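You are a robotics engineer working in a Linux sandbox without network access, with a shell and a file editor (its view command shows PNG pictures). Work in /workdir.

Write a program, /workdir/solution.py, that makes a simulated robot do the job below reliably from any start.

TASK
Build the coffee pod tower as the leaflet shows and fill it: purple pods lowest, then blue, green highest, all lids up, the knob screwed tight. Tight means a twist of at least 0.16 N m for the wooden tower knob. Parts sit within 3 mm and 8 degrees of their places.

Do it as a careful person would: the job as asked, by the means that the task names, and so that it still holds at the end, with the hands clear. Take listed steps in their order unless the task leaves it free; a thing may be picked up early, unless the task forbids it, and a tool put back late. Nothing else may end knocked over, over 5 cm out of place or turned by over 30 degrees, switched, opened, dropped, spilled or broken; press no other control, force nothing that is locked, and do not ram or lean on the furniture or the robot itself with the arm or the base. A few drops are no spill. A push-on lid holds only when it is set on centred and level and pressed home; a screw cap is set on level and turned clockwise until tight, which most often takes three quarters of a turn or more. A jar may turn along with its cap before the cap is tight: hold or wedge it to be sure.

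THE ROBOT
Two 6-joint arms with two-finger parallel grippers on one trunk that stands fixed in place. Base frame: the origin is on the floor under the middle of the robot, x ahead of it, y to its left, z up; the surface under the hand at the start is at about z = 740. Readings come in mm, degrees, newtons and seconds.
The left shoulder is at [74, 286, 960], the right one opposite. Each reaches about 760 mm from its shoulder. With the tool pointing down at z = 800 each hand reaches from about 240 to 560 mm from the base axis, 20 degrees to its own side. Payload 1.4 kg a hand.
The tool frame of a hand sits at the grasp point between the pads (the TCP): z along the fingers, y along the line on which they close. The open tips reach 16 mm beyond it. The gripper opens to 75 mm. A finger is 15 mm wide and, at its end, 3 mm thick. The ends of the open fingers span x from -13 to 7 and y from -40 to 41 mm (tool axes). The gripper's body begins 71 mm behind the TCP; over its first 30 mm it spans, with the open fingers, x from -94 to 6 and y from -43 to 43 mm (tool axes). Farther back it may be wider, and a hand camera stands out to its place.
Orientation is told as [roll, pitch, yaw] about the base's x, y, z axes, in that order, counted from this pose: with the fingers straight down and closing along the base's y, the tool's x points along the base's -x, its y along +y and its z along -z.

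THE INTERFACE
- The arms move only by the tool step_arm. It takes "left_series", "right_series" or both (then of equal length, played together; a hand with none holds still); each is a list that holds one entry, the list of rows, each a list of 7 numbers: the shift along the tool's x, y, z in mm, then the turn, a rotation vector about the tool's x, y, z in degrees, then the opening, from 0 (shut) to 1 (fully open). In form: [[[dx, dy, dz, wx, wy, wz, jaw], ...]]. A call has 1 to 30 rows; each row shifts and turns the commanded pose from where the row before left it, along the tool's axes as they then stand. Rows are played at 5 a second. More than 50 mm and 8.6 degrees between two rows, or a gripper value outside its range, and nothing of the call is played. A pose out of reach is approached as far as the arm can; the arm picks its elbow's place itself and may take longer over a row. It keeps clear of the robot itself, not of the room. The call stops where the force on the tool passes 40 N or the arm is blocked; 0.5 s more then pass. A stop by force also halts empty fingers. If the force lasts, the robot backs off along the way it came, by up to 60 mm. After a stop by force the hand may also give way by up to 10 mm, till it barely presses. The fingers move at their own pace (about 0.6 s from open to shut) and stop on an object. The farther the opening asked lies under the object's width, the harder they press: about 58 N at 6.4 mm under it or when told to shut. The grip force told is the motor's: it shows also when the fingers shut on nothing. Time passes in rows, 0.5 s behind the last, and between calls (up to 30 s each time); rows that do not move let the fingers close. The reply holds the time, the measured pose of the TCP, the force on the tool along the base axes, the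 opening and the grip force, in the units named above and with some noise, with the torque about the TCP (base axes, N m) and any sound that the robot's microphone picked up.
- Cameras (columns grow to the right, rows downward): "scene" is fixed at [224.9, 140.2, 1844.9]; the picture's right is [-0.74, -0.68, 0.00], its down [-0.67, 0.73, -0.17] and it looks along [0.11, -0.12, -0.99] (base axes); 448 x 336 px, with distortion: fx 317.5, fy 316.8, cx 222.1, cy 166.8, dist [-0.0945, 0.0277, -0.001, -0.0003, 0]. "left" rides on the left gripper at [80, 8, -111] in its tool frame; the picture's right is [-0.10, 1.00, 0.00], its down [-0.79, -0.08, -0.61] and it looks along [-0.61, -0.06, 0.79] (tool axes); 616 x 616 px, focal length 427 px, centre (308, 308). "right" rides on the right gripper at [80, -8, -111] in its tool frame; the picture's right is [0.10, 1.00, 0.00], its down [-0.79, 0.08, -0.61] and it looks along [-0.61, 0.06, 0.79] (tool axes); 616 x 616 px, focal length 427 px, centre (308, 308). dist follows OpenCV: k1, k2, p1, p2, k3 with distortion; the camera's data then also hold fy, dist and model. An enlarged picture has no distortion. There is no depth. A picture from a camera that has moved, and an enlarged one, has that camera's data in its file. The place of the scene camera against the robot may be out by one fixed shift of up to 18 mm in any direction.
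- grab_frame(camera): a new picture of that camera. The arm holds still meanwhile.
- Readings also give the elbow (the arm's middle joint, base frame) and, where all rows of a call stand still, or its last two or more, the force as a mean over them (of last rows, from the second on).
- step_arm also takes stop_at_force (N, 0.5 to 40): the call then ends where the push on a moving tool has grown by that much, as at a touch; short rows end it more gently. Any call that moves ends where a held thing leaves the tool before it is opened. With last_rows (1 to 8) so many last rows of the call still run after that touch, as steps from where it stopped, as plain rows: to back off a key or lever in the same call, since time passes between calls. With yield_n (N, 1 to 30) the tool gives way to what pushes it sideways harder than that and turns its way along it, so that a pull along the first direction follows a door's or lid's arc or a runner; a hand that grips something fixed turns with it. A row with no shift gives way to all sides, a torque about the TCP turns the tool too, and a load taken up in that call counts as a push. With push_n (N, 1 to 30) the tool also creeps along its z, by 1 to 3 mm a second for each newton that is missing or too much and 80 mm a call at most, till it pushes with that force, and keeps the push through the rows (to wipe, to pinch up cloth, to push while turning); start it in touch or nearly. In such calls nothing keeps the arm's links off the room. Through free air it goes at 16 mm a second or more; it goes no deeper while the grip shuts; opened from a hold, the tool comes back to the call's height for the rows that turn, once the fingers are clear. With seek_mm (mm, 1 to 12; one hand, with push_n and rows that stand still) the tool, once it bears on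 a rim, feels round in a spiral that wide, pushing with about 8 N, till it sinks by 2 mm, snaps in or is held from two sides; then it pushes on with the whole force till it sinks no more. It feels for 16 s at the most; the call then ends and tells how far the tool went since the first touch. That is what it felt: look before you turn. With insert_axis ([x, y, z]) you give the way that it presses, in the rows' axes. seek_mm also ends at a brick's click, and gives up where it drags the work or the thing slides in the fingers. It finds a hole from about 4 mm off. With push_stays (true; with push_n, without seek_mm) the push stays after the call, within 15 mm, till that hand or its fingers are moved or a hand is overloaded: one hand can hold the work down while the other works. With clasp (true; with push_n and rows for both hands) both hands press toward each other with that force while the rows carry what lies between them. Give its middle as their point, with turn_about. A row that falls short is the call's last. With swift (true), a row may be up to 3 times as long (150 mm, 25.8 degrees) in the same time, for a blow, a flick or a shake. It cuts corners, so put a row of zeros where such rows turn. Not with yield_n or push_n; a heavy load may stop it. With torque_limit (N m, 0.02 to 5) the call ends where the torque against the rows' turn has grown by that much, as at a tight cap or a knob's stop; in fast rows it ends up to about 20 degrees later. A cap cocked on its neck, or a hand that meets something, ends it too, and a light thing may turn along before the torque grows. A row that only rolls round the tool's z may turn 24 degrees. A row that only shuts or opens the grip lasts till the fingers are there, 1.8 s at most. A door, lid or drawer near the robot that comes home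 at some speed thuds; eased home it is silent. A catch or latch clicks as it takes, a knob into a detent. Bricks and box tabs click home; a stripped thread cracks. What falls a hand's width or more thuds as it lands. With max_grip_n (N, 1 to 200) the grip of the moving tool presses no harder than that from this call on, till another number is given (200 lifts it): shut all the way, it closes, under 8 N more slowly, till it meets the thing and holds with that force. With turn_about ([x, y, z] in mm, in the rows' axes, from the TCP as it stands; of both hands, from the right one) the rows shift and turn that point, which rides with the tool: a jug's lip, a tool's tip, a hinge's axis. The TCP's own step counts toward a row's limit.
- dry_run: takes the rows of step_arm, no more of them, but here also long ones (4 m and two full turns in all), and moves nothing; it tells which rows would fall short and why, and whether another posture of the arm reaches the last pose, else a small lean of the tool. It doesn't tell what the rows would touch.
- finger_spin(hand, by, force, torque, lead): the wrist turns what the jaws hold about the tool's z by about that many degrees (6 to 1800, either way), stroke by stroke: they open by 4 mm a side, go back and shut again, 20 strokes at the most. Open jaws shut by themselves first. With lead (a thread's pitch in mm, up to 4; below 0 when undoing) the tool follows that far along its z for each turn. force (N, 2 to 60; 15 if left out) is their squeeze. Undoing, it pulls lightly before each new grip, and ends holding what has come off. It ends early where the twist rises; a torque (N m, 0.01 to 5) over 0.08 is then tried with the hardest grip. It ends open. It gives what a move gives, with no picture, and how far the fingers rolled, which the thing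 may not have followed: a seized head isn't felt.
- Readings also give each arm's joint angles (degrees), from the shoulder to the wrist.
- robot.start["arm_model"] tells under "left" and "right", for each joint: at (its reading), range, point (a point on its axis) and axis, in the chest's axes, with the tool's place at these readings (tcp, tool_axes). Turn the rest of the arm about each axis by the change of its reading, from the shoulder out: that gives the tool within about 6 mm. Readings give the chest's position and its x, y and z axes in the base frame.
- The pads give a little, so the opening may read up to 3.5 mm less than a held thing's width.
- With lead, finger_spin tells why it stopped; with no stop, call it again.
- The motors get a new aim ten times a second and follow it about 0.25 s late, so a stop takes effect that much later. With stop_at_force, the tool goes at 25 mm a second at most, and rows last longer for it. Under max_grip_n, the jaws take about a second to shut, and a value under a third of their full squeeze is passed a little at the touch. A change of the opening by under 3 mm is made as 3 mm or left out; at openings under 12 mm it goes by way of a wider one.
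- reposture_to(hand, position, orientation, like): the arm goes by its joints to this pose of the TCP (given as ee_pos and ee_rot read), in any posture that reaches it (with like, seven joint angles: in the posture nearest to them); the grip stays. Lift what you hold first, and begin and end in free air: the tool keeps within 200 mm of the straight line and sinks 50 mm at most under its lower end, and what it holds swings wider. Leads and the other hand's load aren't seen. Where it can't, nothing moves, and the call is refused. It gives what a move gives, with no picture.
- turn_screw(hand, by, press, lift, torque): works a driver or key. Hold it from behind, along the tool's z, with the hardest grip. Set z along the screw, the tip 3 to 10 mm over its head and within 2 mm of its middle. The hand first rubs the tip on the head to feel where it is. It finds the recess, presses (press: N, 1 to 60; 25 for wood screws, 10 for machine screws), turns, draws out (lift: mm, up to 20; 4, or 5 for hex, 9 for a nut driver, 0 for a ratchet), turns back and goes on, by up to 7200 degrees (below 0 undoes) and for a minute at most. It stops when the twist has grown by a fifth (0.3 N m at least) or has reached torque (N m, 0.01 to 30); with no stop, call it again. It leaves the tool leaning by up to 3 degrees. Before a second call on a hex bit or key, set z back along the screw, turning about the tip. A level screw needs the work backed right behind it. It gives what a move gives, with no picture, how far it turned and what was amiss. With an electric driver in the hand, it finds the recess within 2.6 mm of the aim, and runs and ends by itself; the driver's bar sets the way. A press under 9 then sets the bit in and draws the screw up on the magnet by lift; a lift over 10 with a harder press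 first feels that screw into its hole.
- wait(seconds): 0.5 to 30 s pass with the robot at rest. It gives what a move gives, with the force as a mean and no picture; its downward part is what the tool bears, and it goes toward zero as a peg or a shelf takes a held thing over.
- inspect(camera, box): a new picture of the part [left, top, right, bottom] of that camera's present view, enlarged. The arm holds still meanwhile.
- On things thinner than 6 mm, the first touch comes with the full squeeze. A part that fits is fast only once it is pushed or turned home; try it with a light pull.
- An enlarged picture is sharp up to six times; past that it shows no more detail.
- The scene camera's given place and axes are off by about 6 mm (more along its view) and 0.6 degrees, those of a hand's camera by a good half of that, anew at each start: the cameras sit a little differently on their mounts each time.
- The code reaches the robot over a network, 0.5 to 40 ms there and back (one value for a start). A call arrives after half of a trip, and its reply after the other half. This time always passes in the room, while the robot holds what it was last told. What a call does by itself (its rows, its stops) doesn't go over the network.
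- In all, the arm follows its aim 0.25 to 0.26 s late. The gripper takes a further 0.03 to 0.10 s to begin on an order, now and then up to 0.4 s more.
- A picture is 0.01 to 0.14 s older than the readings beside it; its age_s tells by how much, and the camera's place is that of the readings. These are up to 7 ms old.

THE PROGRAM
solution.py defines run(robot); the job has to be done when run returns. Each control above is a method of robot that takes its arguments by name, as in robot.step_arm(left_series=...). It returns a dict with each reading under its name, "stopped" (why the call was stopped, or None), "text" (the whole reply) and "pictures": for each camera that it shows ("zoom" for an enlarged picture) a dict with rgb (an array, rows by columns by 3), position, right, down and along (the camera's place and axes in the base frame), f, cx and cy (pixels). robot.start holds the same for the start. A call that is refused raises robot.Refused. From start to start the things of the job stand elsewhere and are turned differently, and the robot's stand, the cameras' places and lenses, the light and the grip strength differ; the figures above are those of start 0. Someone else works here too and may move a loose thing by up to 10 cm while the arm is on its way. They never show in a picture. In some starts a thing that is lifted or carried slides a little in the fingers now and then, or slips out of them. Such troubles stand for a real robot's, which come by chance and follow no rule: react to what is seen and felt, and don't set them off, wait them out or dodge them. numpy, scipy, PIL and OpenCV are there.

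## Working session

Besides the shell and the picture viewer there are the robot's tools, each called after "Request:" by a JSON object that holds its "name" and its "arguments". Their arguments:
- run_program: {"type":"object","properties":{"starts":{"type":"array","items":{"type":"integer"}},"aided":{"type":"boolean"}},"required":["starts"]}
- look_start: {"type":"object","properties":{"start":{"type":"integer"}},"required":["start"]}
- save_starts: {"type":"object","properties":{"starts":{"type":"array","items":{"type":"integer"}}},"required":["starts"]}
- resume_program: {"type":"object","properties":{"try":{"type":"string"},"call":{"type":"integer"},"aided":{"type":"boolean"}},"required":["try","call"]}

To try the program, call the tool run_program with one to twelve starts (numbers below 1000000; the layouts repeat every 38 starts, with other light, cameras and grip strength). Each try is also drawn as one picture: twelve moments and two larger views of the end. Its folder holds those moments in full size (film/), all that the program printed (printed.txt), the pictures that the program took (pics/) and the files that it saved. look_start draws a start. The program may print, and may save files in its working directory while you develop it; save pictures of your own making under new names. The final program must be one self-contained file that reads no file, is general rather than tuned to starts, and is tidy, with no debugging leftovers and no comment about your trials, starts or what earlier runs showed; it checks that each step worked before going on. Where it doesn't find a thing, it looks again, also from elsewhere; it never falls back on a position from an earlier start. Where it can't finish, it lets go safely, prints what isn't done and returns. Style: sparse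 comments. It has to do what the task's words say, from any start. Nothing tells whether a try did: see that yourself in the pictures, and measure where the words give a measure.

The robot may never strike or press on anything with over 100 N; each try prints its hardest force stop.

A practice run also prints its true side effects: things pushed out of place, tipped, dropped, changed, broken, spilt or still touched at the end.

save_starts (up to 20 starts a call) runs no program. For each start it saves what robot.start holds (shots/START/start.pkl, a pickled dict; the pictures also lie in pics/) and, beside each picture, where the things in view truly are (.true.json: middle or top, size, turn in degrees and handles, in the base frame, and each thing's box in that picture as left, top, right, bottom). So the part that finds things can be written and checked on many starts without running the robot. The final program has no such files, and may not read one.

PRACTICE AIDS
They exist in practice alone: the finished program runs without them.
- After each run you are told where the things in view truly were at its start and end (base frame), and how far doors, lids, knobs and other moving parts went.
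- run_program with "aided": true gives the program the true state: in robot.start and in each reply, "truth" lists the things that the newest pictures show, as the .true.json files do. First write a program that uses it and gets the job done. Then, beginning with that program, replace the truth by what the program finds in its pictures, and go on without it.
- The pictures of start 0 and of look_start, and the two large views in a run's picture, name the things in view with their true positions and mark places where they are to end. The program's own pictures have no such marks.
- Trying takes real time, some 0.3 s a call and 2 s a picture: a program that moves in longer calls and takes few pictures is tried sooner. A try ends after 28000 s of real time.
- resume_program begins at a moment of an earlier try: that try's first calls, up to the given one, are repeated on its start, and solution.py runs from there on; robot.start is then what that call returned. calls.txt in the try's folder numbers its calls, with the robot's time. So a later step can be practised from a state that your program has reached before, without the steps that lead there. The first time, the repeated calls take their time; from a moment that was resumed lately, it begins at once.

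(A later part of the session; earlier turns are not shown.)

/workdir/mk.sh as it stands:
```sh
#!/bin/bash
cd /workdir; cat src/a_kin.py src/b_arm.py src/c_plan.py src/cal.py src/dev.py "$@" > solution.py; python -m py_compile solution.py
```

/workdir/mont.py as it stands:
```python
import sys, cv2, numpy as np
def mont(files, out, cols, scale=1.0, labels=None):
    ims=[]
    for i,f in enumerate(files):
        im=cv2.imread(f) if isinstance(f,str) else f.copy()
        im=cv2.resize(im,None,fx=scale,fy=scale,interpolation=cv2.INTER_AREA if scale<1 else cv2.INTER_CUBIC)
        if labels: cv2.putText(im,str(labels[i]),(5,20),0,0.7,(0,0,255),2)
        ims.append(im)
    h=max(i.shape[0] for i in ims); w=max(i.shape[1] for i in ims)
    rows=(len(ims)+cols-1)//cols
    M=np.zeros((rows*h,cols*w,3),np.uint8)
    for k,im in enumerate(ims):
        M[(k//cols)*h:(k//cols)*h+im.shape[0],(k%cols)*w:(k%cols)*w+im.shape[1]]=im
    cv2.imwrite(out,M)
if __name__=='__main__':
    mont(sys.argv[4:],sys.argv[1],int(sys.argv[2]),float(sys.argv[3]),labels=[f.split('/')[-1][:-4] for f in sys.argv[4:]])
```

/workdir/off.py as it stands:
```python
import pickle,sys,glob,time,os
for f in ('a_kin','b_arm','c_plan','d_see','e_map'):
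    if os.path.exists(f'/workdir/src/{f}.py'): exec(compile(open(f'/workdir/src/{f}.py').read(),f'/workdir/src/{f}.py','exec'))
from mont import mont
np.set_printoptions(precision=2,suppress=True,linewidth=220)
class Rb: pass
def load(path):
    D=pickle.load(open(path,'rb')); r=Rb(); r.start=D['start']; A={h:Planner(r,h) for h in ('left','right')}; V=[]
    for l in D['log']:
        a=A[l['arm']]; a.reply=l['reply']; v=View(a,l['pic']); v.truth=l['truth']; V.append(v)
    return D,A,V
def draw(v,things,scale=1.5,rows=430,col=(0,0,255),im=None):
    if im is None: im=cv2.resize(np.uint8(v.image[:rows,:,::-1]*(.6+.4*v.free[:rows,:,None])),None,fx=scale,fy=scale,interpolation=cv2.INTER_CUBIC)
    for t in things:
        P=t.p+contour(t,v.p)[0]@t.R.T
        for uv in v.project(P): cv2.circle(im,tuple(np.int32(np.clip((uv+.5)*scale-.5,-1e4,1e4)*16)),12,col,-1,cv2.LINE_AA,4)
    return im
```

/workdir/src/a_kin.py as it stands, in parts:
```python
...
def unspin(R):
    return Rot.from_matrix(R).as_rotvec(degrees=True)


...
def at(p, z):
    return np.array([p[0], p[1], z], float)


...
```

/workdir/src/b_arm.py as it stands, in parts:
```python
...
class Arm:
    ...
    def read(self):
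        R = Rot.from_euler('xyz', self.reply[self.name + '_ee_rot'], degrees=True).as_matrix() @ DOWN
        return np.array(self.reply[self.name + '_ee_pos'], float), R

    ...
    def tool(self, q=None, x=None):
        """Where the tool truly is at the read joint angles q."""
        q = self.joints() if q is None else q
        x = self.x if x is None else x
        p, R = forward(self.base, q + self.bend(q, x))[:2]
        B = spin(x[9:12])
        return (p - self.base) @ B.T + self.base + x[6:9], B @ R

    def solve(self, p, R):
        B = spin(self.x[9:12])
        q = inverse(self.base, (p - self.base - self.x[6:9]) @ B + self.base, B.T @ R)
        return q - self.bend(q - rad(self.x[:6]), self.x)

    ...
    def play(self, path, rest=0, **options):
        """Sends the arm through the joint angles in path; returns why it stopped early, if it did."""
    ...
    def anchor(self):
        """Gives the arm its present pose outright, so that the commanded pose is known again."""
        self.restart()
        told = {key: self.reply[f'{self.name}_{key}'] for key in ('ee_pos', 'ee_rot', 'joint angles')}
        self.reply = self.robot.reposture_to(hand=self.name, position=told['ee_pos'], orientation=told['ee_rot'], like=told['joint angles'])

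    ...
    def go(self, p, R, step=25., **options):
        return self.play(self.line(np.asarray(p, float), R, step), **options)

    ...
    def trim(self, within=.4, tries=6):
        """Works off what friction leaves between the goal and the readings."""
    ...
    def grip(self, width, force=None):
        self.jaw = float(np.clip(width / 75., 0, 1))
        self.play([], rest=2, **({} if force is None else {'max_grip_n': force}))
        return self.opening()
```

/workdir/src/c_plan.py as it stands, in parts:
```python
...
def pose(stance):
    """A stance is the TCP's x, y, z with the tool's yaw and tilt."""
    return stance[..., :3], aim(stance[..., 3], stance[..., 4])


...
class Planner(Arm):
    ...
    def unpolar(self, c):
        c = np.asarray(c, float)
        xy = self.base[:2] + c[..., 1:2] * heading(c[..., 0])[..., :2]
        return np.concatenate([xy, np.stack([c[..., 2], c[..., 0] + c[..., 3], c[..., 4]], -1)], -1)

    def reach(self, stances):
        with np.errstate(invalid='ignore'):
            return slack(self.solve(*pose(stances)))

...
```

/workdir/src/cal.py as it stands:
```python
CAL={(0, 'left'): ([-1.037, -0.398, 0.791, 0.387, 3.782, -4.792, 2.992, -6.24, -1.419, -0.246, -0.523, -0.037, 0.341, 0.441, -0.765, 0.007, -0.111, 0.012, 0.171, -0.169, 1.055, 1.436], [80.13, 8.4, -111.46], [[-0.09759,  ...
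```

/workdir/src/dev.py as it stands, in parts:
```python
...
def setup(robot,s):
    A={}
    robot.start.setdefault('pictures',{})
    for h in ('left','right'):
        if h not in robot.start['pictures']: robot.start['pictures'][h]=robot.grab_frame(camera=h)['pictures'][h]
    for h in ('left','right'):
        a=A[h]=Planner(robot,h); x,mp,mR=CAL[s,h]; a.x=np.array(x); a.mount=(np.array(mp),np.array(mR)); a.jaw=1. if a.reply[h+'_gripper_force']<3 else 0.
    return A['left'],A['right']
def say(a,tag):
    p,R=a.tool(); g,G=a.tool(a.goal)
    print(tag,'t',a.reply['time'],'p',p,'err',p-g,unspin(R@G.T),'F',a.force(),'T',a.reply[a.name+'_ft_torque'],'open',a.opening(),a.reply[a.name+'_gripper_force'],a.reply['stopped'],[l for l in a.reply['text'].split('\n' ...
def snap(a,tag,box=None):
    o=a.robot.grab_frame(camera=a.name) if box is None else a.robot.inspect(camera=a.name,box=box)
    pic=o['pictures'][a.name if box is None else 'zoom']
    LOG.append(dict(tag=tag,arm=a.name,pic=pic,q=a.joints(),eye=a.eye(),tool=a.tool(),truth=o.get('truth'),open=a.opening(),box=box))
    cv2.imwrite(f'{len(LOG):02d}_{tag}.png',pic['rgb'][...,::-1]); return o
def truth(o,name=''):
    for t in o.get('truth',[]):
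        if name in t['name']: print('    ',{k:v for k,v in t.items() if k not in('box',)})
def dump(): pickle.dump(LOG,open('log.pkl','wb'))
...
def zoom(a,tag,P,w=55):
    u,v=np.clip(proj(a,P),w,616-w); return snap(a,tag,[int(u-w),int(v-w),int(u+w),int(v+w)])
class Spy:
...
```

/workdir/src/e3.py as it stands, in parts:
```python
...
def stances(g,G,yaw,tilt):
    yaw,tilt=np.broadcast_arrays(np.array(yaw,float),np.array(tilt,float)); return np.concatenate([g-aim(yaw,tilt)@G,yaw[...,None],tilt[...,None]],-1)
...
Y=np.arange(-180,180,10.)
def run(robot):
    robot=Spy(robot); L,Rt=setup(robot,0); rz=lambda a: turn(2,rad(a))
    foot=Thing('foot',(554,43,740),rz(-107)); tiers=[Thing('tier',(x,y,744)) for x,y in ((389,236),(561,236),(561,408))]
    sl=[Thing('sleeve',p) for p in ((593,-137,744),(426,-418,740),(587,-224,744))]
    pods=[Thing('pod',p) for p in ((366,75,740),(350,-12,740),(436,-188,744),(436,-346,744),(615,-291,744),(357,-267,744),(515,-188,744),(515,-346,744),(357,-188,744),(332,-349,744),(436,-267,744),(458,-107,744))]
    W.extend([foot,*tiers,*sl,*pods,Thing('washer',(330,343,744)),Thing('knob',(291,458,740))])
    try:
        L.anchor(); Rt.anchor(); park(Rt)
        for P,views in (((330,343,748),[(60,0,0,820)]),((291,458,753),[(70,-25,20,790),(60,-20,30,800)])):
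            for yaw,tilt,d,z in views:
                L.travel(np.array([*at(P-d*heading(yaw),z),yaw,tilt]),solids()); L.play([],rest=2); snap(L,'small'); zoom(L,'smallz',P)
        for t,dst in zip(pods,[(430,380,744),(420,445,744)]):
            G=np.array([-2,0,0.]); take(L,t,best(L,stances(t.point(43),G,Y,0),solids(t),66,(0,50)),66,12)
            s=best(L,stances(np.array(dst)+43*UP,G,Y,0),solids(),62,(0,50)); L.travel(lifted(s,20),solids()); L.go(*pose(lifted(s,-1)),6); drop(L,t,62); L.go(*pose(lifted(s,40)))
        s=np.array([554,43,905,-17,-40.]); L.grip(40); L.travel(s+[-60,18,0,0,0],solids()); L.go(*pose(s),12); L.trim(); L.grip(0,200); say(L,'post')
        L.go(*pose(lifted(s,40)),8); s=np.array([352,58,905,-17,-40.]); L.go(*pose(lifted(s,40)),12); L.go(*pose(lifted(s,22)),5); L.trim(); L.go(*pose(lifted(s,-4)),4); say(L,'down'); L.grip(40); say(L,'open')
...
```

Request:
{"name": "resume_program", "arguments": {"try": "014_start0", "call": 264, "aided": true}}

```text
start 0: the program ran to its end; ended at 415 s after 77 calls; force stops 0; side effects: tower knob is still touched; picture: runs/017_start0/film.png
truly, at the start (base frame, mm): pod tower foot middle [554.0, 43.0, 851.0], turned -107.0 degrees; black tier middle [561.0, 408.0, 755.0], turned -90.0 degrees; purple pod middle [350.0, -12.0, 762.0], turned -76.0 degrees; purple pod middle [436.0, -188.0, 766.0], turned -20.0 degrees; purple pod middle [436.0, -346.0, 766.0], turned 50.0 degrees; purple pod middle [615.0, -291.0, 766.0], turned 49.0 degrees; chrome sleeve middle [593.0, -137.0, 764.0], turned -90.0 degrees; black tier middle [561.0, 236.0, 755.0], turned -90.0 degrees; blue pod middle [357.0, -267.0, 766.0], turned -65.0 degrees; blue pod middle [366.0, 75.0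, 762.0], turned 19.0 degrees; blue pod middle [515.0, -188.0, 766.0], turned 75.0 degrees; blue pod middle [515.0, -346.0, 766.0], turned 145.0 degrees; chrome sleeve middle [426.0, -418.0, 760.0], turned -28.0 degrees; black tier middle [389.0, 236.0, 755.0], turned -90.0 degrees; green pod middle [357.0, -188.0, 766.0], turned -40.0 degrees; green pod middle [332.0, -349.0, 766.0], turned -147.0 degrees
truly, at the end (base frame, mm): black tier middle [355.0, 56.0, 891.0], turned -107.0 degrees; purple pod middle [422.0, 447.0, 766.0], turned 33.0 degrees; purple pod middle [436.0, -188.0, 766.0], turned -20.0 degrees; purple pod middle [436.0, -346.0, 766.0], turned 50.0 degrees; purple pod middle [615.0, -291.0, 766.0], turned 49.0 degrees; black tier middle [356.0, 55.0, 829.0], turned 163.0 degrees; blue pod middle [357.0, -267.0, 766.0], turned -65.0 degrees; blue pod middle [432.0, 380.0, 766.0], turned 68.0 degrees; blue pod middle [515.0, -188.0, 766.0], turned 75.0 degrees; blue pod middle [515.0, -346.0, 766.0], turned 145.0 degrees; black tier middle [356.0, 56.0, 767.0], turned -106.0 degrees; green pod middle [357.0, -188.0, 766.0], turned -40.0 degrees; green pod middle [332.0, -349.0, 766.0], turned -147.0 degrees; green pod middle [436.0, -267.0, 766.0], turned 100.0 degrees; green pod middle [458.0, -107.0, 766.0], turned 30.0 degrees; chrome sleeve middle [355.0, 56.0, 922.0], turned 7.0 degrees
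  6.   4.   2.   1.  -4. -15. -25. -35. -45. -56. -66. -48. -38. -28.]
best [ 354.9   54.9  979.5 -120.     0. ] 60.0 3.7995369199332445
over t 362.6 p [355.6  54.9 987.5] err [ 0.7 -0.   2. ] [-0.2 -0.2  0. ] F [-0.8  1.4 -0.6] T [-0.02, -0.06, 0.02] open 24.8 16.6 None []
dz0 t 364.1 p [354.8  54.2 981.8] err [-0.1 -0.7  2.3] [-0.1 -0.   0. ] F [ 1.   0.9 -0.5] T [0.02, 0.01, -0.01] open 24.8 16.6 None []
dz-5 t 365.2 p [354.4  54.2 978.2] err [-0.5 -0.7  3.7] [-0.1 -0.1 -0.1] F [ 1.4 -1.7  3.4] T [0.01, 0.07, -0.02] open 24.8 16.6 None []
dz-10 t 366.4 p [355.4  55.7 973.7] err [0.5 0.7 4.2] [ 0.4 -0.4  0. ] F [ 1.3 -0.4  0.4] T [0.04, 0.03, -0.01] open 24.8 16.1 None []
dz-15 t 367.5 p [355.9  55.9 968.3] err [1.  0.9 3.8] [ 0.4 -0.4  0. ] F [ 0.7 -1.6  0.8] T [0.03, 0.06, 0.01] open 24.8 16.4 None []
dz-20 t 368.7 p [355.6  55.4 963. ] err [0.7 0.5 3.5] [ 0.4 -0.4  0. ] F [ 0.6  0.  -0.2] T [0.02, 0.04, 0.01] open 24.8 16.0 None []
open t 369.8 p [355.6  54.9 961.3] err [ 0.7 -0.   1.8] [ 0.3 -0.3 -0.1] F [ 0.5 -1.5  0.9] T [0.0, 0.03, 0.02] open 43.6 0.1 None []
best [291.9 458.5 765.   30.    0. ] 23.462265014648438 47.77761407655874
at knob t 388.6 p [292.2 458.9 766.6] err [0.4 0.4 1.6] [ 0.  -0.1  0. ] F [1.  0.3 6.3] T [-0.1, -0.03, -0.04] open 55.4 0.1 None []
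grip t 391.5 p [293.4 455.9 766.5] err [ 1.5 -2.6  1.4] [-0.8 -0.5  0.2] F [-1.5 -1.   5.5] T [-0.06, -0.1, 0.01] open 34.0 27.1 None []
[-13.  -3.   5.   4.   4.   3.   2.   1.  -0.  -1.  -2.  -3.  -4.  -4.  -4.  -4.  -4.  -3.  -2.  -1.  -0.   1.   2.   3.   4.   4.   0. -10. -21. -32. -43. -54. -66. -47. -36. -24.]
best [ 354.6   55.2  987.  -140.     0. ] 60.0 3.7302963709027317
over t 409.6 p [354.4  54.1 994. ] err [-0.2 -1.1  0.9] [ 0.2 -0.2 -0. ] F [ 2.  -1.4  2.1] T [-0.02, 0.07, -0.05] open 34.0 27.5 None []
dz0 t 411.2 p [355.   53.5 989.1] err [ 0.4 -1.6  2.1] [ 0.  -0.2 -0. ] F [ 0.5 -0.9  0.6] T [0.0, 0.04, -0.01] open 34.0 27.4 None []
dz-3 t 412.1 p [354.9  54.2 984.9] err [ 0.3 -1.   0.9] [ 0.3 -0.2 -0. ] F [ 1.1 -0.6  1.2] T [0.03, 0.06, -0.03] open 34.0 27.3 None []
dz-6 t 413.1 p [354.8  54.3 984.4] err [ 0.2 -0.9  3.4] [ 0.2 -0.3 -0. ] F [-0.3 -0.9  2.2] T [0.02, -0.08, 0.0] open 34.0 27.2 None []
dz-9 t 414.0 p [354.7  54.5 983.9] err [ 0.1 -0.7  5.9] [-0.  -0.6 -0.1] F [ 0.8 -0.7  4.3] T [0.01, -0.05, 0.02] open 34.0 27.0 None []
dz-12 t 414.9 p [354.8  54.4 983.6] err [ 0.2 -0.7  8.6] [ 0.1 -0.6 -0. ] F [-0.8 -0.3  3.8] T [-0.05, -0.1, -0.06] open 34.0 27.1 None []
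```

```bash
cd /workdir && cat runs/017_start0/printed.txt | cut -c1-250 | head -20; python mont.py view/m.png 4 0.62 runs/017_start0/0[1-9]_*.png runs/017_start0/1[0-2]_*.png
```

```text
best [332.  343.2 761.5  10.    0. ] 16.32317352294922 49.27517105920865
at washer t 342.8 p [332.2 343.1 760.6] err [ 0.2 -0.  -0.9] [-0.1  0.1 -0.2] F [ 1.3  0.3 -0.1] T [-0.01, -0.02, -0.01] open 44.2 0.2 None []
grip t 346.1 p [331.  342.8 760. ] err [-1.  -0.4 -1.5] [-0.1  0.2 -0.1] F [-0.7  0.1  0.3] T [-0.02, 0.0, -0.02] open 24.8 16.2 None []
     {'name': 'brass collar', 'centre': [331.0, 343.0, 796.0], 'size': [26.0, 26.0, 8.0], 'yaw': -156.0, 'tilt': 0, 'foot_top_z': [792.0, 800.0]}
0 [-13.  -3.   7.   6.   6.   5.   4.   3.   2.   1.  -0.  -1.  -1.  -2.  -2.  -2.  -1.  -1.  -0.   1.   2.   3.   4.   5.   5.   6.   0. -10. -21. -32. -43. -54. -66. -47. -36. -24.]
-5 [-15.  -5.   3.   3.   4.   4.   5.   5.   6.   6.   6.   6.   6.   6.   6.   6.   6.   6.   6.   6.   6.   5.   5.   5.   4.   4.  -2. -12. -23. -34. -44. -55. -66. -47. -37. -26.]
-10 [-17.  -7.  -1.   0.   2.   4.   6.   7.   9.  10.  12.  13.  13.  14.  14.  14.  14.  13.  12.  11.   9.   8.   6.   4.   2.   1.  -4. -15. -25. -35. -45. -56. -66. -48. -38. -28.]
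best [ 354.9   54.9  979.5 -120.     0. ] 60.0 3.7995369199332445
over t 362.6 p [355.6  54.9 987.5] err [ 0.7 -0.   2. ] [-0.2 -0.2  0. ] F [-0.8  1.4 -0.6] T [-0.02, -0.06, 0.02] open 24.8 16.6 None []
dz0 t 364.1 p [354.8  54.2 981.8] err [-0.1 -0.7  2.3] [-0.1 -0.   0. ] F [ 1.   0.9 -0.5] T [0.02, 0.01, -0.01] open 24.8 16.6 None []
dz-5 t 365.2 p [354.4  54.2 978.2] err [-0.5 -0.7  3.7] [-0.1 -0.1 -0.1] F [ 1.4 -1.7  3.4] T [0.01, 0.07, -0.02] open 24.8 16.6 None []
dz-10 t 366.4 p [355.4  55.7 973.7] err [0.5 0.7 4.2] [ 0.4 -0.4  0. ] F [ 1.3 -0.4  0.4] T [0.04, 0.03, -0.01] open 24.8 16.1 None []
dz-15 t 367.5 p [355.9  55.9 968.3] err [1.  0.9 3.8] [ 0.4 -0.4  0. ] F [ 0.7 -1.6  0.8] T [0.03, 0.06, 0.01] open 24.8 16.4 None []
dz-20 t 368.7 p [355.6  55.4 963. ] err [0.7 0.5 3.5] [ 0.4 -0.4  0. ] F [ 0.6  0.  -0.2] T [0.02, 0.04, 0.01] open 24.8 16.0 None []
open t 369.8 p [355.6  54.9 961.3] err [ 0.7 -0.   1.8] [ 0.3 -0.3 -0.1] F [ 0.5 -1.5  0.9] T [0.0, 0.03, 0.02] open 43.6 0.1 None []
best [291.9 458.5 765.   30.    0. ] 23.462265014648438 47.77761407655874
at knob t 388.6 p [292.2 458.9 766.6] err [0.4 0.4 1.6] [ 0.  -0.1  0. ] F [1.  0.3 6.3] T [-0.1, -0.03, -0.04] open 55.4 0.1 None []
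grip t 391.5 p [293.4 455.9 766.5] err [ 1.5 -2.6  1.4] [-0.8 -0.5  0.2] F [-1.5 -1.   5.5] T [-0.06, -0.1, 0.01] open 34.0 27.1 None []
[-13.  -3.   5.   4.   4.   3.   2.   1.  -0.  -1.  -2.  -3.  -4.  -4.  -4.  -4.  -4.  -3.  -2.  -1.  -0.   1.   2.   3.   4.   4.   0. -10. -21. -32. -43. -54. -66. -47. -36. -24.]
best [ 354.6   55.2  987.  -140.     0. ] 60.0 3.7302963709027317
```

View /workdir/view/m.png

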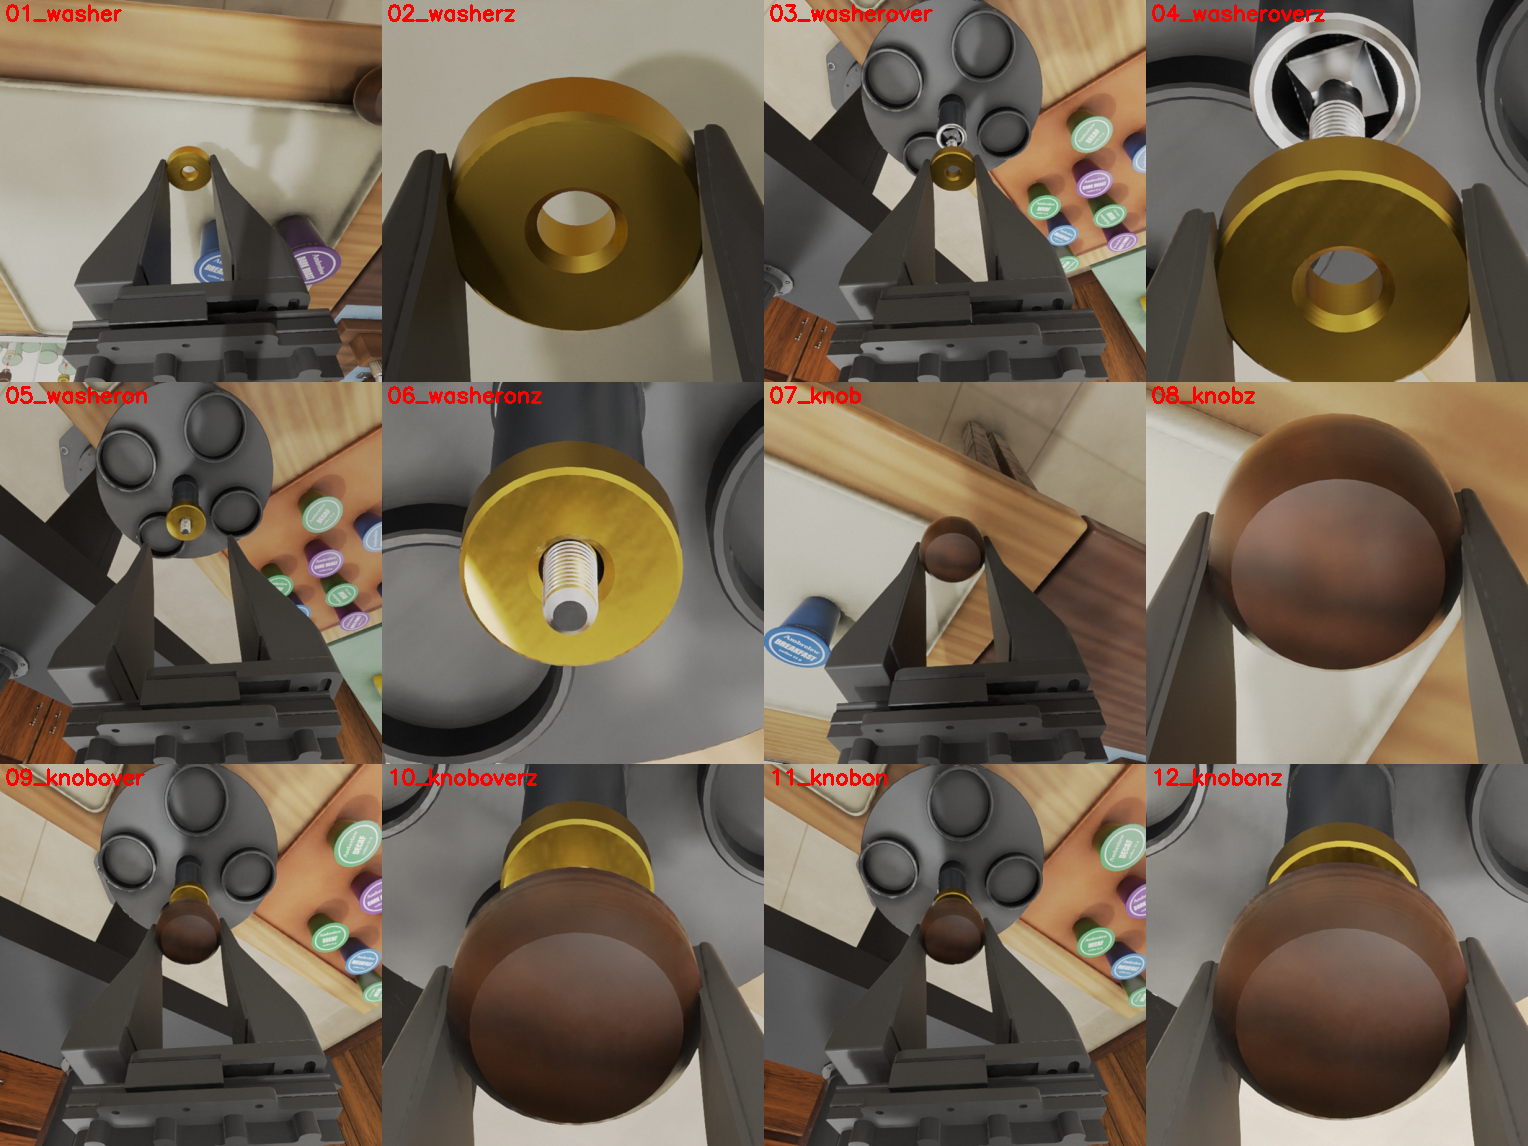

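```bash
cd /workdir && python - <<'E'
import pickle
L=pickle.load(open('runs/017_start0/log.pkl','rb'))
for l in L:
    print(l['tag'],[ {k:v for k,v in t.items() if k!='box'} for t in (l['truth'] or []) if 'knob' in t['name'] or 'brass' in t['name']], l['tool'][0].round(1))
E
tail -3 runs/017_start0/calls.txt; tail -12 runs/017_start0/spy.txt | cut -c1-250; grep -l knob shots/*/pics/*.true.json | head -3; python - <<'E'
import json,glob
for f in sorted(glob.glob('/workdir/shots/*/pics/*true.json'))[:60]:
    d=json.load(open(f))
    d=d if isinstance(d,list) else d.get('things',d)
    for t in d:
        if 'knob' in t['name']: print(f,t)
E
```

```text
washer [{'name': 'brass collar', 'centre': [331.0, 343.0, 796.0], 'size': [26.0, 26.0, 8.0], 'yaw': -156.0, 'tilt': 0, 'foot_top_z': [792.0, 800.0]}] [330.  342.7 808.1]
washerz [{'name': 'brass collar', 'centre': [331.0, 343.0, 796.0], 'size': [26.0, 26.0, 8.0], 'yaw': -156.0, 'tilt': 0, 'foot_top_z': [792.0, 800.0]}] [330.  342.7 808.1]
washerover [] [355.6  54.9 987.5]
washeroverz [] [355.6  54.9 987.5]
washeron [] [356.   54.4 993. ]
washeronz [] [356.   54.4 993. ]
knob [] [290.6 454.4 804.4]
knobz [{'name': 'brass collar', 'centre': [355.0, 55.0, 946.0], 'size': [26.0, 26.0, 8.0], 'yaw': 74.0, 'tilt': 2, 'foot_top_z': [942.0, 951.0]}] [290.6 454.4 804.4]
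knobover [] [354.4  54.1 994. ]
knoboverz [] [354.4  54.1 994. ]
knobon [] [354.8  54.4 983.6]
knobonz [] [354.8  54.4 983.6]
339 414.9 s step_arm
340 415.0 s grab_frame
341 415.0 s inspect
66 step_arm l rows 1 [-0.3 -0.2 -0.   0.1  0.  -0. ] jaw 0.00 {} t 408.2 [349.1, 59.7, 992.5] [0.7, -3.9, -134.3] F [-0.3, 1.5, -1.1] open 34.0 27.2 
67 step_arm l rows 1 [-0.2 -0.4  0.7  0.2  0.  -0.1] jaw 0.00 {} t 408.9 [349.0, 60.4, 991.4] [0.3, -4.0, -134.1] F [-2.6, 2.1, -1.8] open 34.0 26.7 
68 step_arm l rows 1 [-0.5 -0.   0.1 -0.   0.1  0. ] jaw 0.00 {} t 409.6 [348.1, 58.8, 992.1] [0.4, -3.6, -134.2] F [2.0, -1.4, 2.1] open 34.0 27.5 
69 grab_frame l rows 0  jaw 0.00 {'camera': 'left'}
70 inspect l rows 0  jaw 0.00 {'camera': 'left', 'box': [223, 173, 383, 333]}
71 step_arm l rows 4 [ 0.4 -0.   6.   0.  -0.  -0. ] jaw 0.00 {} t 411.2 [348.7, 58.2, 987.3] [0.5, -3.7, -134.2] F [0.5, -0.9, 0.6] open 34.0 27.4 
72 step_arm l rows 2 [ 0.2 -0.   3.   0.  -0.  -0. ] jaw 0.00 {} t 412.1 [348.6, 58.9, 983.0] [0.3, -3.5, -134.2] F [1.1, -0.6, 1.2] open 34.0 27.3 
73 step_arm l rows 2 [ 0.2 -0.   3.   0.  -0.  -0. ] jaw 0.00 {} t 413.1 [348.5, 59.0, 982.5] [0.4, -3.5, -134.2] F [-0.3, -0.9, 2.2] open 34.0 27.2 
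74 step_arm l rows 2 [ 0.2 -0.   3.   0.  -0.  -0. ] jaw 0.00 {} t 414.0 [348.4, 59.1, 982.0] [0.8, -3.5, -134.3] F [0.8, -0.7, 4.3] open 34.0 27.0 
75 step_arm l rows 2 [ 0.2 -0.   3.   0.  -0.  -0. ] jaw 0.00 {} t 414.9 [348.5, 59.1, 981.7] [0.7, -3.4, -134.2] F [-0.8, -0.3, 3.8] open 34.0 27.1 
76 grab_frame l rows 0  jaw 0.00 {'camera': 'left'}
77 inspect l rows 0  jaw 0.00 {'camera': 'left', 'box': [222, 175, 382, 335]}
```

```bash
cd /workdir && python - <<'E'
src=open('src/e3.py').read()
head=src[:src.index('def run')]
open('src/e7.py','w').write(head+'''def run(robot):
    robot=Spy(robot); L,Rt=setup(robot,0)
    for k in range(5):
        L.reply=robot.finger_spin(hand='left',by=540,force=20,torque=.25,lead=1.5); say(L,'spin'); 
        snap(L,'spin'); zoom(L,'spinz',(355,56,962),80)
        if 'tight' in L.reply['text'] or 'rose' in L.reply['text']: break
    dump()
''')
E
./mk.sh src/e7.py
```

```text
(no output)
```

Request:
{"name": "resume_program", "arguments": {"try": "017_start0", "call": 341, "aided": true}}

```text
start 0: the program ran to its end; ended at 684 s after 17 calls; force stops 0; side effects: tower knob is still touched; picture: runs/018_start0/film.png
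truly, at the start (base frame, mm): pod tower foot middle [554.0, 43.0, 851.0], turned -107.0 degrees; black tier middle [561.0, 408.0, 755.0], turned -90.0 degrees; purple pod middle [350.0, -12.0, 762.0], turned -76.0 degrees; purple pod middle [436.0, -188.0, 766.0], turned -20.0 degrees; purple pod middle [436.0, -346.0, 766.0], turned 50.0 degrees; purple pod middle [615.0, -291.0, 766.0], turned 49.0 degrees; chrome sleeve middle [593.0, -137.0, 764.0], turned -90.0 degrees; black tier middle [561.0, 236.0, 755.0], turned -90.0 degrees; blue pod middle [357.0, -267.0, 766.0], turned -65.0 degrees; blue pod middle [366.0, 75.0, 762.0], turned 19.0 degrees; blue pod middle [515.0, -188.0, 766.0], turned 75.0 degrees; blue pod middle [515.0, -346.0, 766.0], turned 145.0 degrees; chrome sleeve middle [426.0, -418.0, 760.0], turned -28.0 degrees; black tier middle [389.0, 236.0, 755.0], turned -90.0 degrees; green pod middle [357.0, -188.0, 766.0], turned -40.0 degrees; green pod middle [332.0, -349.0, 766.0], turned -147.0 degrees
truly, at the end (base frame, mm): black tier middle [355.0, 56.0, 891.0], turned -107.0 degrees; purple pod middle [422.0, 447.0, 766.0], turned 33.0 degrees; purple pod middle [436.0, -188.0, 766.0], turned -20.0 degrees; purple pod middle [436.0, -346.0, 766.0], turned 50.0 degrees; purple pod middle [615.0, -291.0, 766.0], turned 49.0 degrees; black tier middle [356.0, 55.0, 829.0], turned 163.0 degrees; blue pod middle [357.0, -267.0, 766.0], turned -65.0 degrees; blue pod middle [432.0, 380.0, 766.0], turned 68.0 degrees; blue pod middle [515.0, -188.0, 766.0], turned 75.0 degrees; blue pod middle [515.0, -346.0, 766.0], turned 145.0 degrees; black tier middle [356.0, 56.0, 767.0], turned -106.0 degrees; green pod middle [357.0, -188.0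, 766.0], turned -40.0 degrees; green pod middle [332.0, -349.0, 766.0], turned -147.0 degrees; green pod middle [436.0, -267.0, 766.0], turned 100.0 degrees; green pod middle [458.0, -107.0, 766.0], turned 30.0 degrees; chrome sleeve middle [355.0, 56.0, 922.0], turned 7.0 degrees
spin t 481.8 p [352.8  53.1 966.1] err [ -2.3  -1.5 -17.4] [  1.3   0.  -26.8] F [ 1.1 -0.3  0.8] T [0.04, -0.06, 0.09] open 74.6 0.0 None ['fingers rolled: 3.0', 'strokes: 3']
spin t 553.2 p [347.2  52.1 954.6] err [ -7.9  -2.5 -28.8] [  1.6   0.2 -27.6] F [ 1.2 -0.6  0.4] T [0.05, -0.01, 0.09] open 74.9 0.1 None ['fingers rolled: 3.0', 'strokes: 3']
spin t 629.0 p [344.   54.  940.8] err [-11.1  -0.5 -42.6] [  2.6  -0.1 -28.2] F [0.2 0.2 0.5] T [0.03, 0.06, 0.12] open 74.9 0.0 None ['fingers rolled: 3.0', 'strokes: 3']
spin t 681.5 p [332.2  54.4 926.9] err [-22.9  -0.1 -56.5] [  3.2   2.2 -29. ] F [ 1.3 -0.6  0.4] T [0.04, -0.02, 0.02] open 0.0 0.1 the grip shut on nothing ['fingers rolled: 0.0', 'strokes: 0', 'stopped: the grip shut on nothing']
spin t 683.7 p [332.2  54.4 926.9] err [-22.9  -0.1 -56.5] [  3.2   2.2 -29. ] F [-0.5  0.8  0.2] T [0.0, 0.01, 0.03] open 0.0 0.0 the jaws are shut, and hold nothing ['fingers rolled: 0.0', 'strokes: 0', 'stopped: the jaws are shut, and hold nothing']
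```

```bash
cd /workdir && python mont.py view/m.png 4 0.62 runs/018_start0/0[1-8]_*.png
```

```text
(no output)
```

View /workdir/view/m.png

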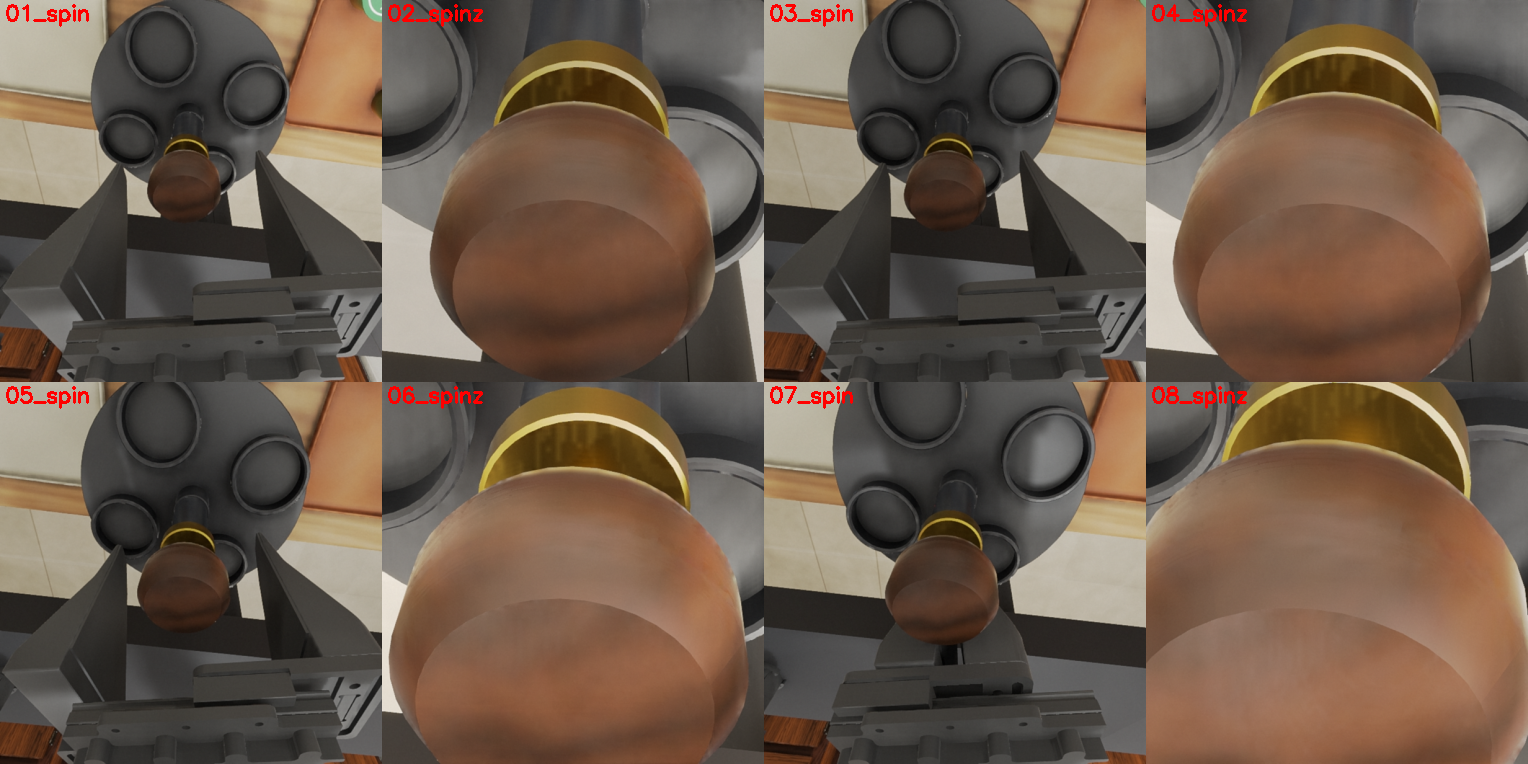

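```bash
cd /workdir && cat > t.py <<'E'
from off import *
D,A,V=load('runs/015_start1/log.pkl')
L=A['left']
for z in (970,985,998):
  for tilt in (0,-10,-20):
    print('z',z,'tilt',tilt)
    for r in (260,300,340,380,420,460):
        print('  ',r,L.reach(L.unpolar([[0,r,z,p,tilt] for p in range(-110,111,20)])).round())
E
python t.py
python - <<'E'
src=open('/workdir/src/e3.py').read()
head=src[:src.index('def run')]
open('/workdir/src/e7.py','w').write(head+'''def run(robot):
    robot=Spy(robot); L,Rt=setup(robot,0); L.anchor()
    C=np.array([355.4,55.8]); G=np.array([1,0,0.]); z=957.5+19
    L.grip(50,200); L.go(L.tool()[0]+[0,0,5],L.tool()[1]); 
    def st(psi,z): return stances(at(C,z),G,-39+psi,-10)
    def arc(a,b,z,step=8,**k): return L.play(L.solve(*pose(np.array([st(p,z) for p in np.linspace(a,b,int(abs(a-b)/step)+2)[1:]]))),**k)
    L.go(*pose(st(-60,z+8))); 
    try:
      for k in range(12):
        arc(-60,60,z+2); L.go(*pose(st(60,z))); L.trim(); snap(L,'open'); zoom(L,'openz',at(C,958),80); L.grip(0,30); say(L,f'grip{k}')
        for a in range(60,-60,-30):
            r=arc(a,a-30,z-1,4,torque_limit=.3); say(L,f'   {a-30}')
            if r: break
        L.grip(50)
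        if r: break
    except Trouble as e: print(e)
    snap(L,'open'); zoom(L,'openz',at(C,958),80)
    L.go(L.tool()[0]+[0,0,25],L.tool()[1])
    dump()
''')
E
./mk.sh src/e7.py
```

```text
z 970 tilt 0
   260 [14. 14. 14. 14. 14. 14. 14. 14. 14. 14. 14. 14.]
   300 [14. 14. 14. 13. 13. 12. 12. 13. 13. 14. 14. 14.]
   340 [13. 13. 12. 10. 10.  9.  9. 10. 10. 12. 13. 13.]
   380 [11.  9.  8.  6.  5.  4.  4.  5.  6.  8.  9. 11.]
   420 [ 6.  4.  1. -2. -5. -7. -7. -5. -2.  1.  4.  6.]
   460 [ -1.  -6. -99. -99. -99. -99. -99. -99. -99. -99.  -6.  -1.]
z 970 tilt -10
   260 [10. 14. 17. 20. 22. 24. 24. 22. 20. 17. 14. 10.]
   300 [10. 14. 17. 20. 22. 23. 23. 22. 20. 17. 14. 10.]
   340 [ 8. 12. 15. 18. 21. 22. 22. 21. 18. 15. 12.  8.]
   380 [ 5.  9. 12. 15. 17. 19. 19. 17. 15. 12.  9.  5.]
   420 [ 0.  4.  7. 10. 12. 13. 13. 12. 10.  7.  4.  0.]
   460 [-10.  -7.  -4.  -1.   1.   2.   2.   1.  -1.  -4.  -7. -10.]
z 970 tilt -20
   260 [ 4. 12. 19. 26. 30. 33. 33. 30. 26. 19. 12.  4.]
   300 [ 4. 12. 20. 27. 32. 34. 34. 32. 27. 20. 12.  4.]
   340 [ 3. 10. 19. 26. 31. 34. 34. 31. 26. 19. 10.  3.]
   380 [-1.  7. 16. 24. 30. 33. 33. 30. 24. 16.  7. -1.]
   420 [-8.  2. 12. 20. 26. 30. 30. 26. 20. 12.  2. -8.]
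   460 [-99.  -9.   4.  14.  21.  24.  24.  21.  14.   4.  -9. -99.]
z 985 tilt 0
   260 [11. 11. 11. 11. 11. 11. 11. 11. 11. 11. 11. 11.]
   300 [11. 11. 10. 10.  9.  9.  9.  9. 10. 10. 11. 11.]
   340 [10.  9.  8.  7.  6.  6.  6.  6.  7.  8.  9. 10.]
   380 [ 7.  6.  4.  2.  1. -0. -0.  1.  2.  4.  6.  7.]
   420 [  3.   0.  -3.  -7. -11. -15. -15. -11.  -7.  -3.   0.   3.]
   460 [ -6. -13. -99. -99. -99. -99. -99. -99. -99. -99. -13.  -6.]
z 985 tilt -10
   260 [ 7. 10. 14. 17. 19. 20. 20. 19. 17. 14. 10.  7.]
   300 [ 7. 10. 14. 17. 19. 20. 20. 19. 17. 14. 10.  7.]
   340 [ 5.  9. 12. 15. 17. 18. 18. 17. 15. 12.  9.  5.]
   380 [ 2.  5.  9. 12. 14. 15. 15. 14. 12.  9.  5.  2.]
   420 [-4. -0.  3.  6.  8.  9.  9.  8.  6.  3. -0. -4.]
   460 [-18. -15. -12.  -9.  -7.  -6.  -6.  -7.  -9. -12. -15. -18.]
z 985 tilt -20
   260 [ 2.  9. 16. 22. 27. 30. 30. 27. 22. 16.  9.  2.]
   300 [ 1.  9. 16. 23. 28. 31. 31. 28. 23. 16.  9.  1.]
   340 [-1.  7. 15. 23. 28. 31. 31. 28. 23. 15.  7. -1.]
   380 [-5.  4. 13. 21. 26. 29. 29. 26. 21. 13.  4. -5.]
   420 [-12.  -2.   8.  17.  23.  26.  26.  23.  17.   8.  -2. -12.]
   460 [-99. -17.  -1.  10.  17.  20.  20.  17.  10.  -1. -17. -99.]
z 998 tilt 0
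   260 [8. 8. 8. 8. 8. 8. 8. 8. 8. 8. 8. 8.]
   300 [8. 8. 7. 7. 6. 6. 6. 6. 7. 7. 8. 8.]
   340 [7. 6. 5. 4. 3. 2. 2. 3. 4. 5. 6. 7.]
   380 [ 4.  3.  1. -1. -3. -4. -4. -3. -1.  1.  3.  4.]
   420 [ -1.  -4.  -7. -12. -99. -99. -99. -99. -12.  -7.  -4.  -1.]
   460 [-11. -99. -99. -99. -99. -99. -99. -99. -99. -99. -99. -11.]
z 998 tilt -10
   260 [ 4.  7. 11. 14. 16. 17. 17. 16. 14. 11.  7.  4.]
   300 [ 4.  7. 11. 14. 16. 17. 17. 16. 14. 11.  7.  4.]
   340 [ 2.  6.  9. 12. 14. 15. 15. 14. 12.  9.  6.  2.]
   380 [-1.  2.  6.  8. 11. 12. 12. 11.  8.  6.  2. -1.]
   420 [-8. -4. -1.  2.  4.  5.  5.  4.  2. -1. -4. -8.]
   460 [-99. -99. -99. -99. -99. -99. -99. -99. -99. -99. -99. -99.]
z 998 tilt -20
   260 [-1.  6. 13. 19. 24. 27. 27. 24. 19. 13.  6. -1.]
   300 [-2.  6. 13. 20. 25. 28. 28. 25. 20. 13.  6. -2.]
   340 [-4.  4. 12. 20. 25. 28. 28. 25. 20. 12.  4. -4.]
   380 [-8.  1. 10. 17. 23. 26. 26. 23. 17. 10.  1. -8.]
   420 [-16.  -6.   5.  13.  20.  23.  23.  20.  13.   5.  -6. -16.]
   460 [-99. -99.  -6.   6.  13.  17.  17.  13.   6.  -6. -99. -99.]
```

Request:
{"name": "resume_program", "arguments": {"try": "017_start0", "call": 341, "aided": true}}

```text
start 0: the program ran to its end; ended at 661 s after 191 calls; force stops 0; side effects: none; picture: runs/019_start0/film.png
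truly, at the start (base frame, mm): pod tower foot middle [554.0, 43.0, 851.0], turned -107.0 degrees; black tier middle [561.0, 408.0, 755.0], turned -90.0 degrees; purple pod middle [350.0, -12.0, 762.0], turned -76.0 degrees; purple pod middle [436.0, -188.0, 766.0], turned -20.0 degrees; purple pod middle [436.0, -346.0, 766.0], turned 50.0 degrees; purple pod middle [615.0, -291.0, 766.0], turned 49.0 degrees; chrome sleeve middle [593.0, -137.0, 764.0], turned -90.0 degrees; black tier middle [561.0, 236.0, 755.0], turned -90.0 degrees; blue pod middle [357.0, -267.0, 766.0], turned -65.0 degrees; blue pod middle [366.0, 75.0, 762.0], turned 19.0 degrees; blue pod middle [515.0, -188.0, 766.0], turned 75.0 degrees; blue pod middle [515.0, -346.0, 766.0], turned 145.0 degrees; chrome sleeve middle [426.0, -418.0, 760.0], turned -28.0 degrees; black tier middle [389.0, 236.0, 755.0], turned -90.0 degrees; green pod middle [357.0, -188.0, 766.0], turned -40.0 degrees; green pod middle [332.0, -349.0, 766.0], turned -147.0 degrees
truly, at the end (base frame, mm): black tier middle [355.0, 56.0, 891.0], turned -107.0 degrees; purple pod middle [422.0, 447.0, 766.0], turned 33.0 degrees; purple pod middle [436.0, -188.0, 766.0], turned -20.0 degrees; purple pod middle [436.0, -346.0, 766.0], turned 50.0 degrees; purple pod middle [615.0, -291.0, 766.0], turned 49.0 degrees; blue pod middle [357.0, -267.0, 766.0], turned -65.0 degrees; blue pod middle [432.0, 380.0, 766.0], turned 68.0 degrees; blue pod middle [515.0, -188.0, 766.0], turned 75.0 degrees; blue pod middle [515.0, -346.0, 766.0], turned 145.0 degrees; green pod middle [357.0, -188.0, 766.0], turned -40.0 degrees; green pod middle [332.0, -349.0, 766.0], turned -147.0 degrees; green pod middle [436.0, -267.0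, 766.0], turned 100.0 degrees; green pod middle [458.0, -107.0, 766.0], turned 30.0 degrees; chrome sleeve middle [355.0, 56.0, 922.0], turned 7.0 degrees; brass collar middle [355.0, 56.0, 946.0], turned 74.0 degrees; wooden tower knob middle [355.0, 56.0, 968.0], turned -7.0 degrees
7, 0.06] open 34.0 27.3 None []
   0 t 593.6 p [356.7  56.  977.3] err [0.6 0.8 1.6] [-0.1  0.1  0.6] F [-0.6 -2.1  2.7] T [0.23, -0.12, 0.04] open 34.0 26.9 None []
   -30 t 595.7 p [355.9  55.7 977. ] err [0.2 0.8 1.3] [-0.4 -0.2  0.8] F [ 0.3 -1.1  1.4] T [0.13, -0.13, 0.07] open 34.0 28.0 None []
   -60 t 597.9 p [355.5  54.6 977.2] err [ 0.2 -0.3  1.5] [ 0.1 -0.   0.8] F [-0.1 -1.   2.2] T [-0.04, -0.2, 0.06] open 34.0 28.0 None []
grip9 t 608.4 p [356.   57.4 976.7] err [-0.3  1.2 -0. ] [ 0.1 -0.1  0.3] F [ 0.  -0.5  0.8] T [0.04, -0.03, 0.0] open 34.0 27.6 None []
   30 t 610.5 p [355.4  57.3 976.5] err [-1.   1.6  0.8] [-0.1 -0.2  1. ] F [ 0.5 -0.3 -1.2] T [0.09, 0.01, 0.04] open 34.0 27.7 None []
   0 t 612.8 p [355.2  57.  976.8] err [-0.9  1.8  1.1] [-0.1 -0.3  1. ] F [ 2.9 -2.2  1.1] T [0.03, 0.08, 0.06] open 34.0 27.7 None []
   -30 t 614.9 p [355.3  56.5 976.2] err [-0.5  1.6  0.5] [-0.1 -0.2  0.7] F [-1.   1.6  0.4] T [-0.01, -0.03, 0.05] open 34.0 27.4 None []
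   -60 t 617.1 p [355.4  56.6 976.4] err [0.2 1.8 0.7] [-0.1 -0.4  0.8] F [-0.5  1.2 -0.5] T [-0.01, -0.04, 0.09] open 34.0 27.4 None []
grip10 t 629.2 p [356.1  56.6 976.1] err [-0.2  0.5 -0.6] [ 0.3  0.2 -0.1] F [ 0.8 -0.2  0.6] T [0.01, 0.02, 0.0] open 34.0 28.1 None []
   30 t 631.4 p [356.   56.7 976.1] err [-0.3  1.1  0.4] [0.5 0.1 0.7] F [ 0.7 -0.6 -0.7] T [0.07, 0.06, 0.05] open 34.0 27.9 None []
   0 t 633.5 p [355.8  55.8 976. ] err [-0.4  0.6  0.3] [0.3 0.1 0.4] F [ 3.2 -3.1  0.4] T [0.06, 0.0, 0.09] open 34.0 27.2 None []
   -30 t 635.7 p [355.7  56.  976. ] err [-0.   1.1  0.3] [ 0.3 -0.2  0.6] F [-0.6 -0.2  0.4] T [0.03, -0.32, 0.06] open 34.0 28.1 None []
   -60 t 637.8 p [355.2  55.4 975.6] err [-0.1  0.5 -0.1] [ 0.5 -0.2  0.9] F [-3.2  3.2  0.3] T [-0.11, -0.17, 0.04] open 34.0 27.7 None []
grip11 t 649.8 p [355.9  57.1 975.1] err [-0.4  0.9 -1.6] [ 0.1 -0.3  0.1] F [ 1.6 -1.1  0.2] T [0.21, 0.14, -0.03] open 34.0 28.3 None []
   30 t 652.0 p [356.5  57.6 975.2] err [ 0.1  1.9 -0.5] [-0.  -0.2  0.9] F [-1.4  0.7 -0.2] T [0.11, -0.07, 0.1] open 34.0 28.0 None []
   0 t 654.1 p [355.7  56.1 974.9] err [-0.5  0.9 -0.8] [ 0.2 -0.2  0.8] F [-3.7  2.9  0. ] T [-0.1, 0.0, 0.07] open 34.0 28.5 None []
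   -30 t 656.3 p [355.5  55.9 974.8] err [-0.3  1.  -0.9] [-0.1 -0.3  0.8] F [-0.2  0.3  0.7] T [-0.02, -0.07, 0.08] open 34.0 28.5 None []
   -60 t 658.5 p [356.1  56.3 975.1] err [ 0.9  1.5 -0.6] [-0.1 -0.3  0.9] F [ 3.4 -2.4  2.1] T [-0.01, 0.05, 0.04] open 34.0 28.1 None []
```

```bash
cd /workdir && tail -1 runs/019_start0/calls.txt; python - <<'E'
src=open('/workdir/src/e7.py').read()
src=src.replace("z=957.5+19","z=953+19").replace("L.go(L.tool()[0]+[0,0,5],L.tool()[1]); ","")
src=src.replace("for k in range(12):\n","for k in range(12):\n        z=max(z-.33,969)\n").replace("snap(L,'open'); zoom(L,'openz',at(C,958),80); L.grip(0,30)","truth(snap(L,'open'),'knob'); zoom(L,'openz',at(C,958),80); L.grip(0,200)")
src=src.replace("r=arc(a,a-30,z-1,4,torque_limit=.3); say(L,f'   {a-30}')","r=arc(a,a-30,z-1,4,torque_limit=.3); print('   ',a-30,L.reply['left_ft_torque'],unspin(L.tool()[1]@L.tool(L.goal)[1].T),r)")
src=src.replace("        L.grip(50)\n","        say(L,'end'); L.grip(50)\n")
open('/workdir/src/e8.py','w').write(src)
E
./mk.sh src/e8.py
```

```text
532 660.8 s step_arm
```

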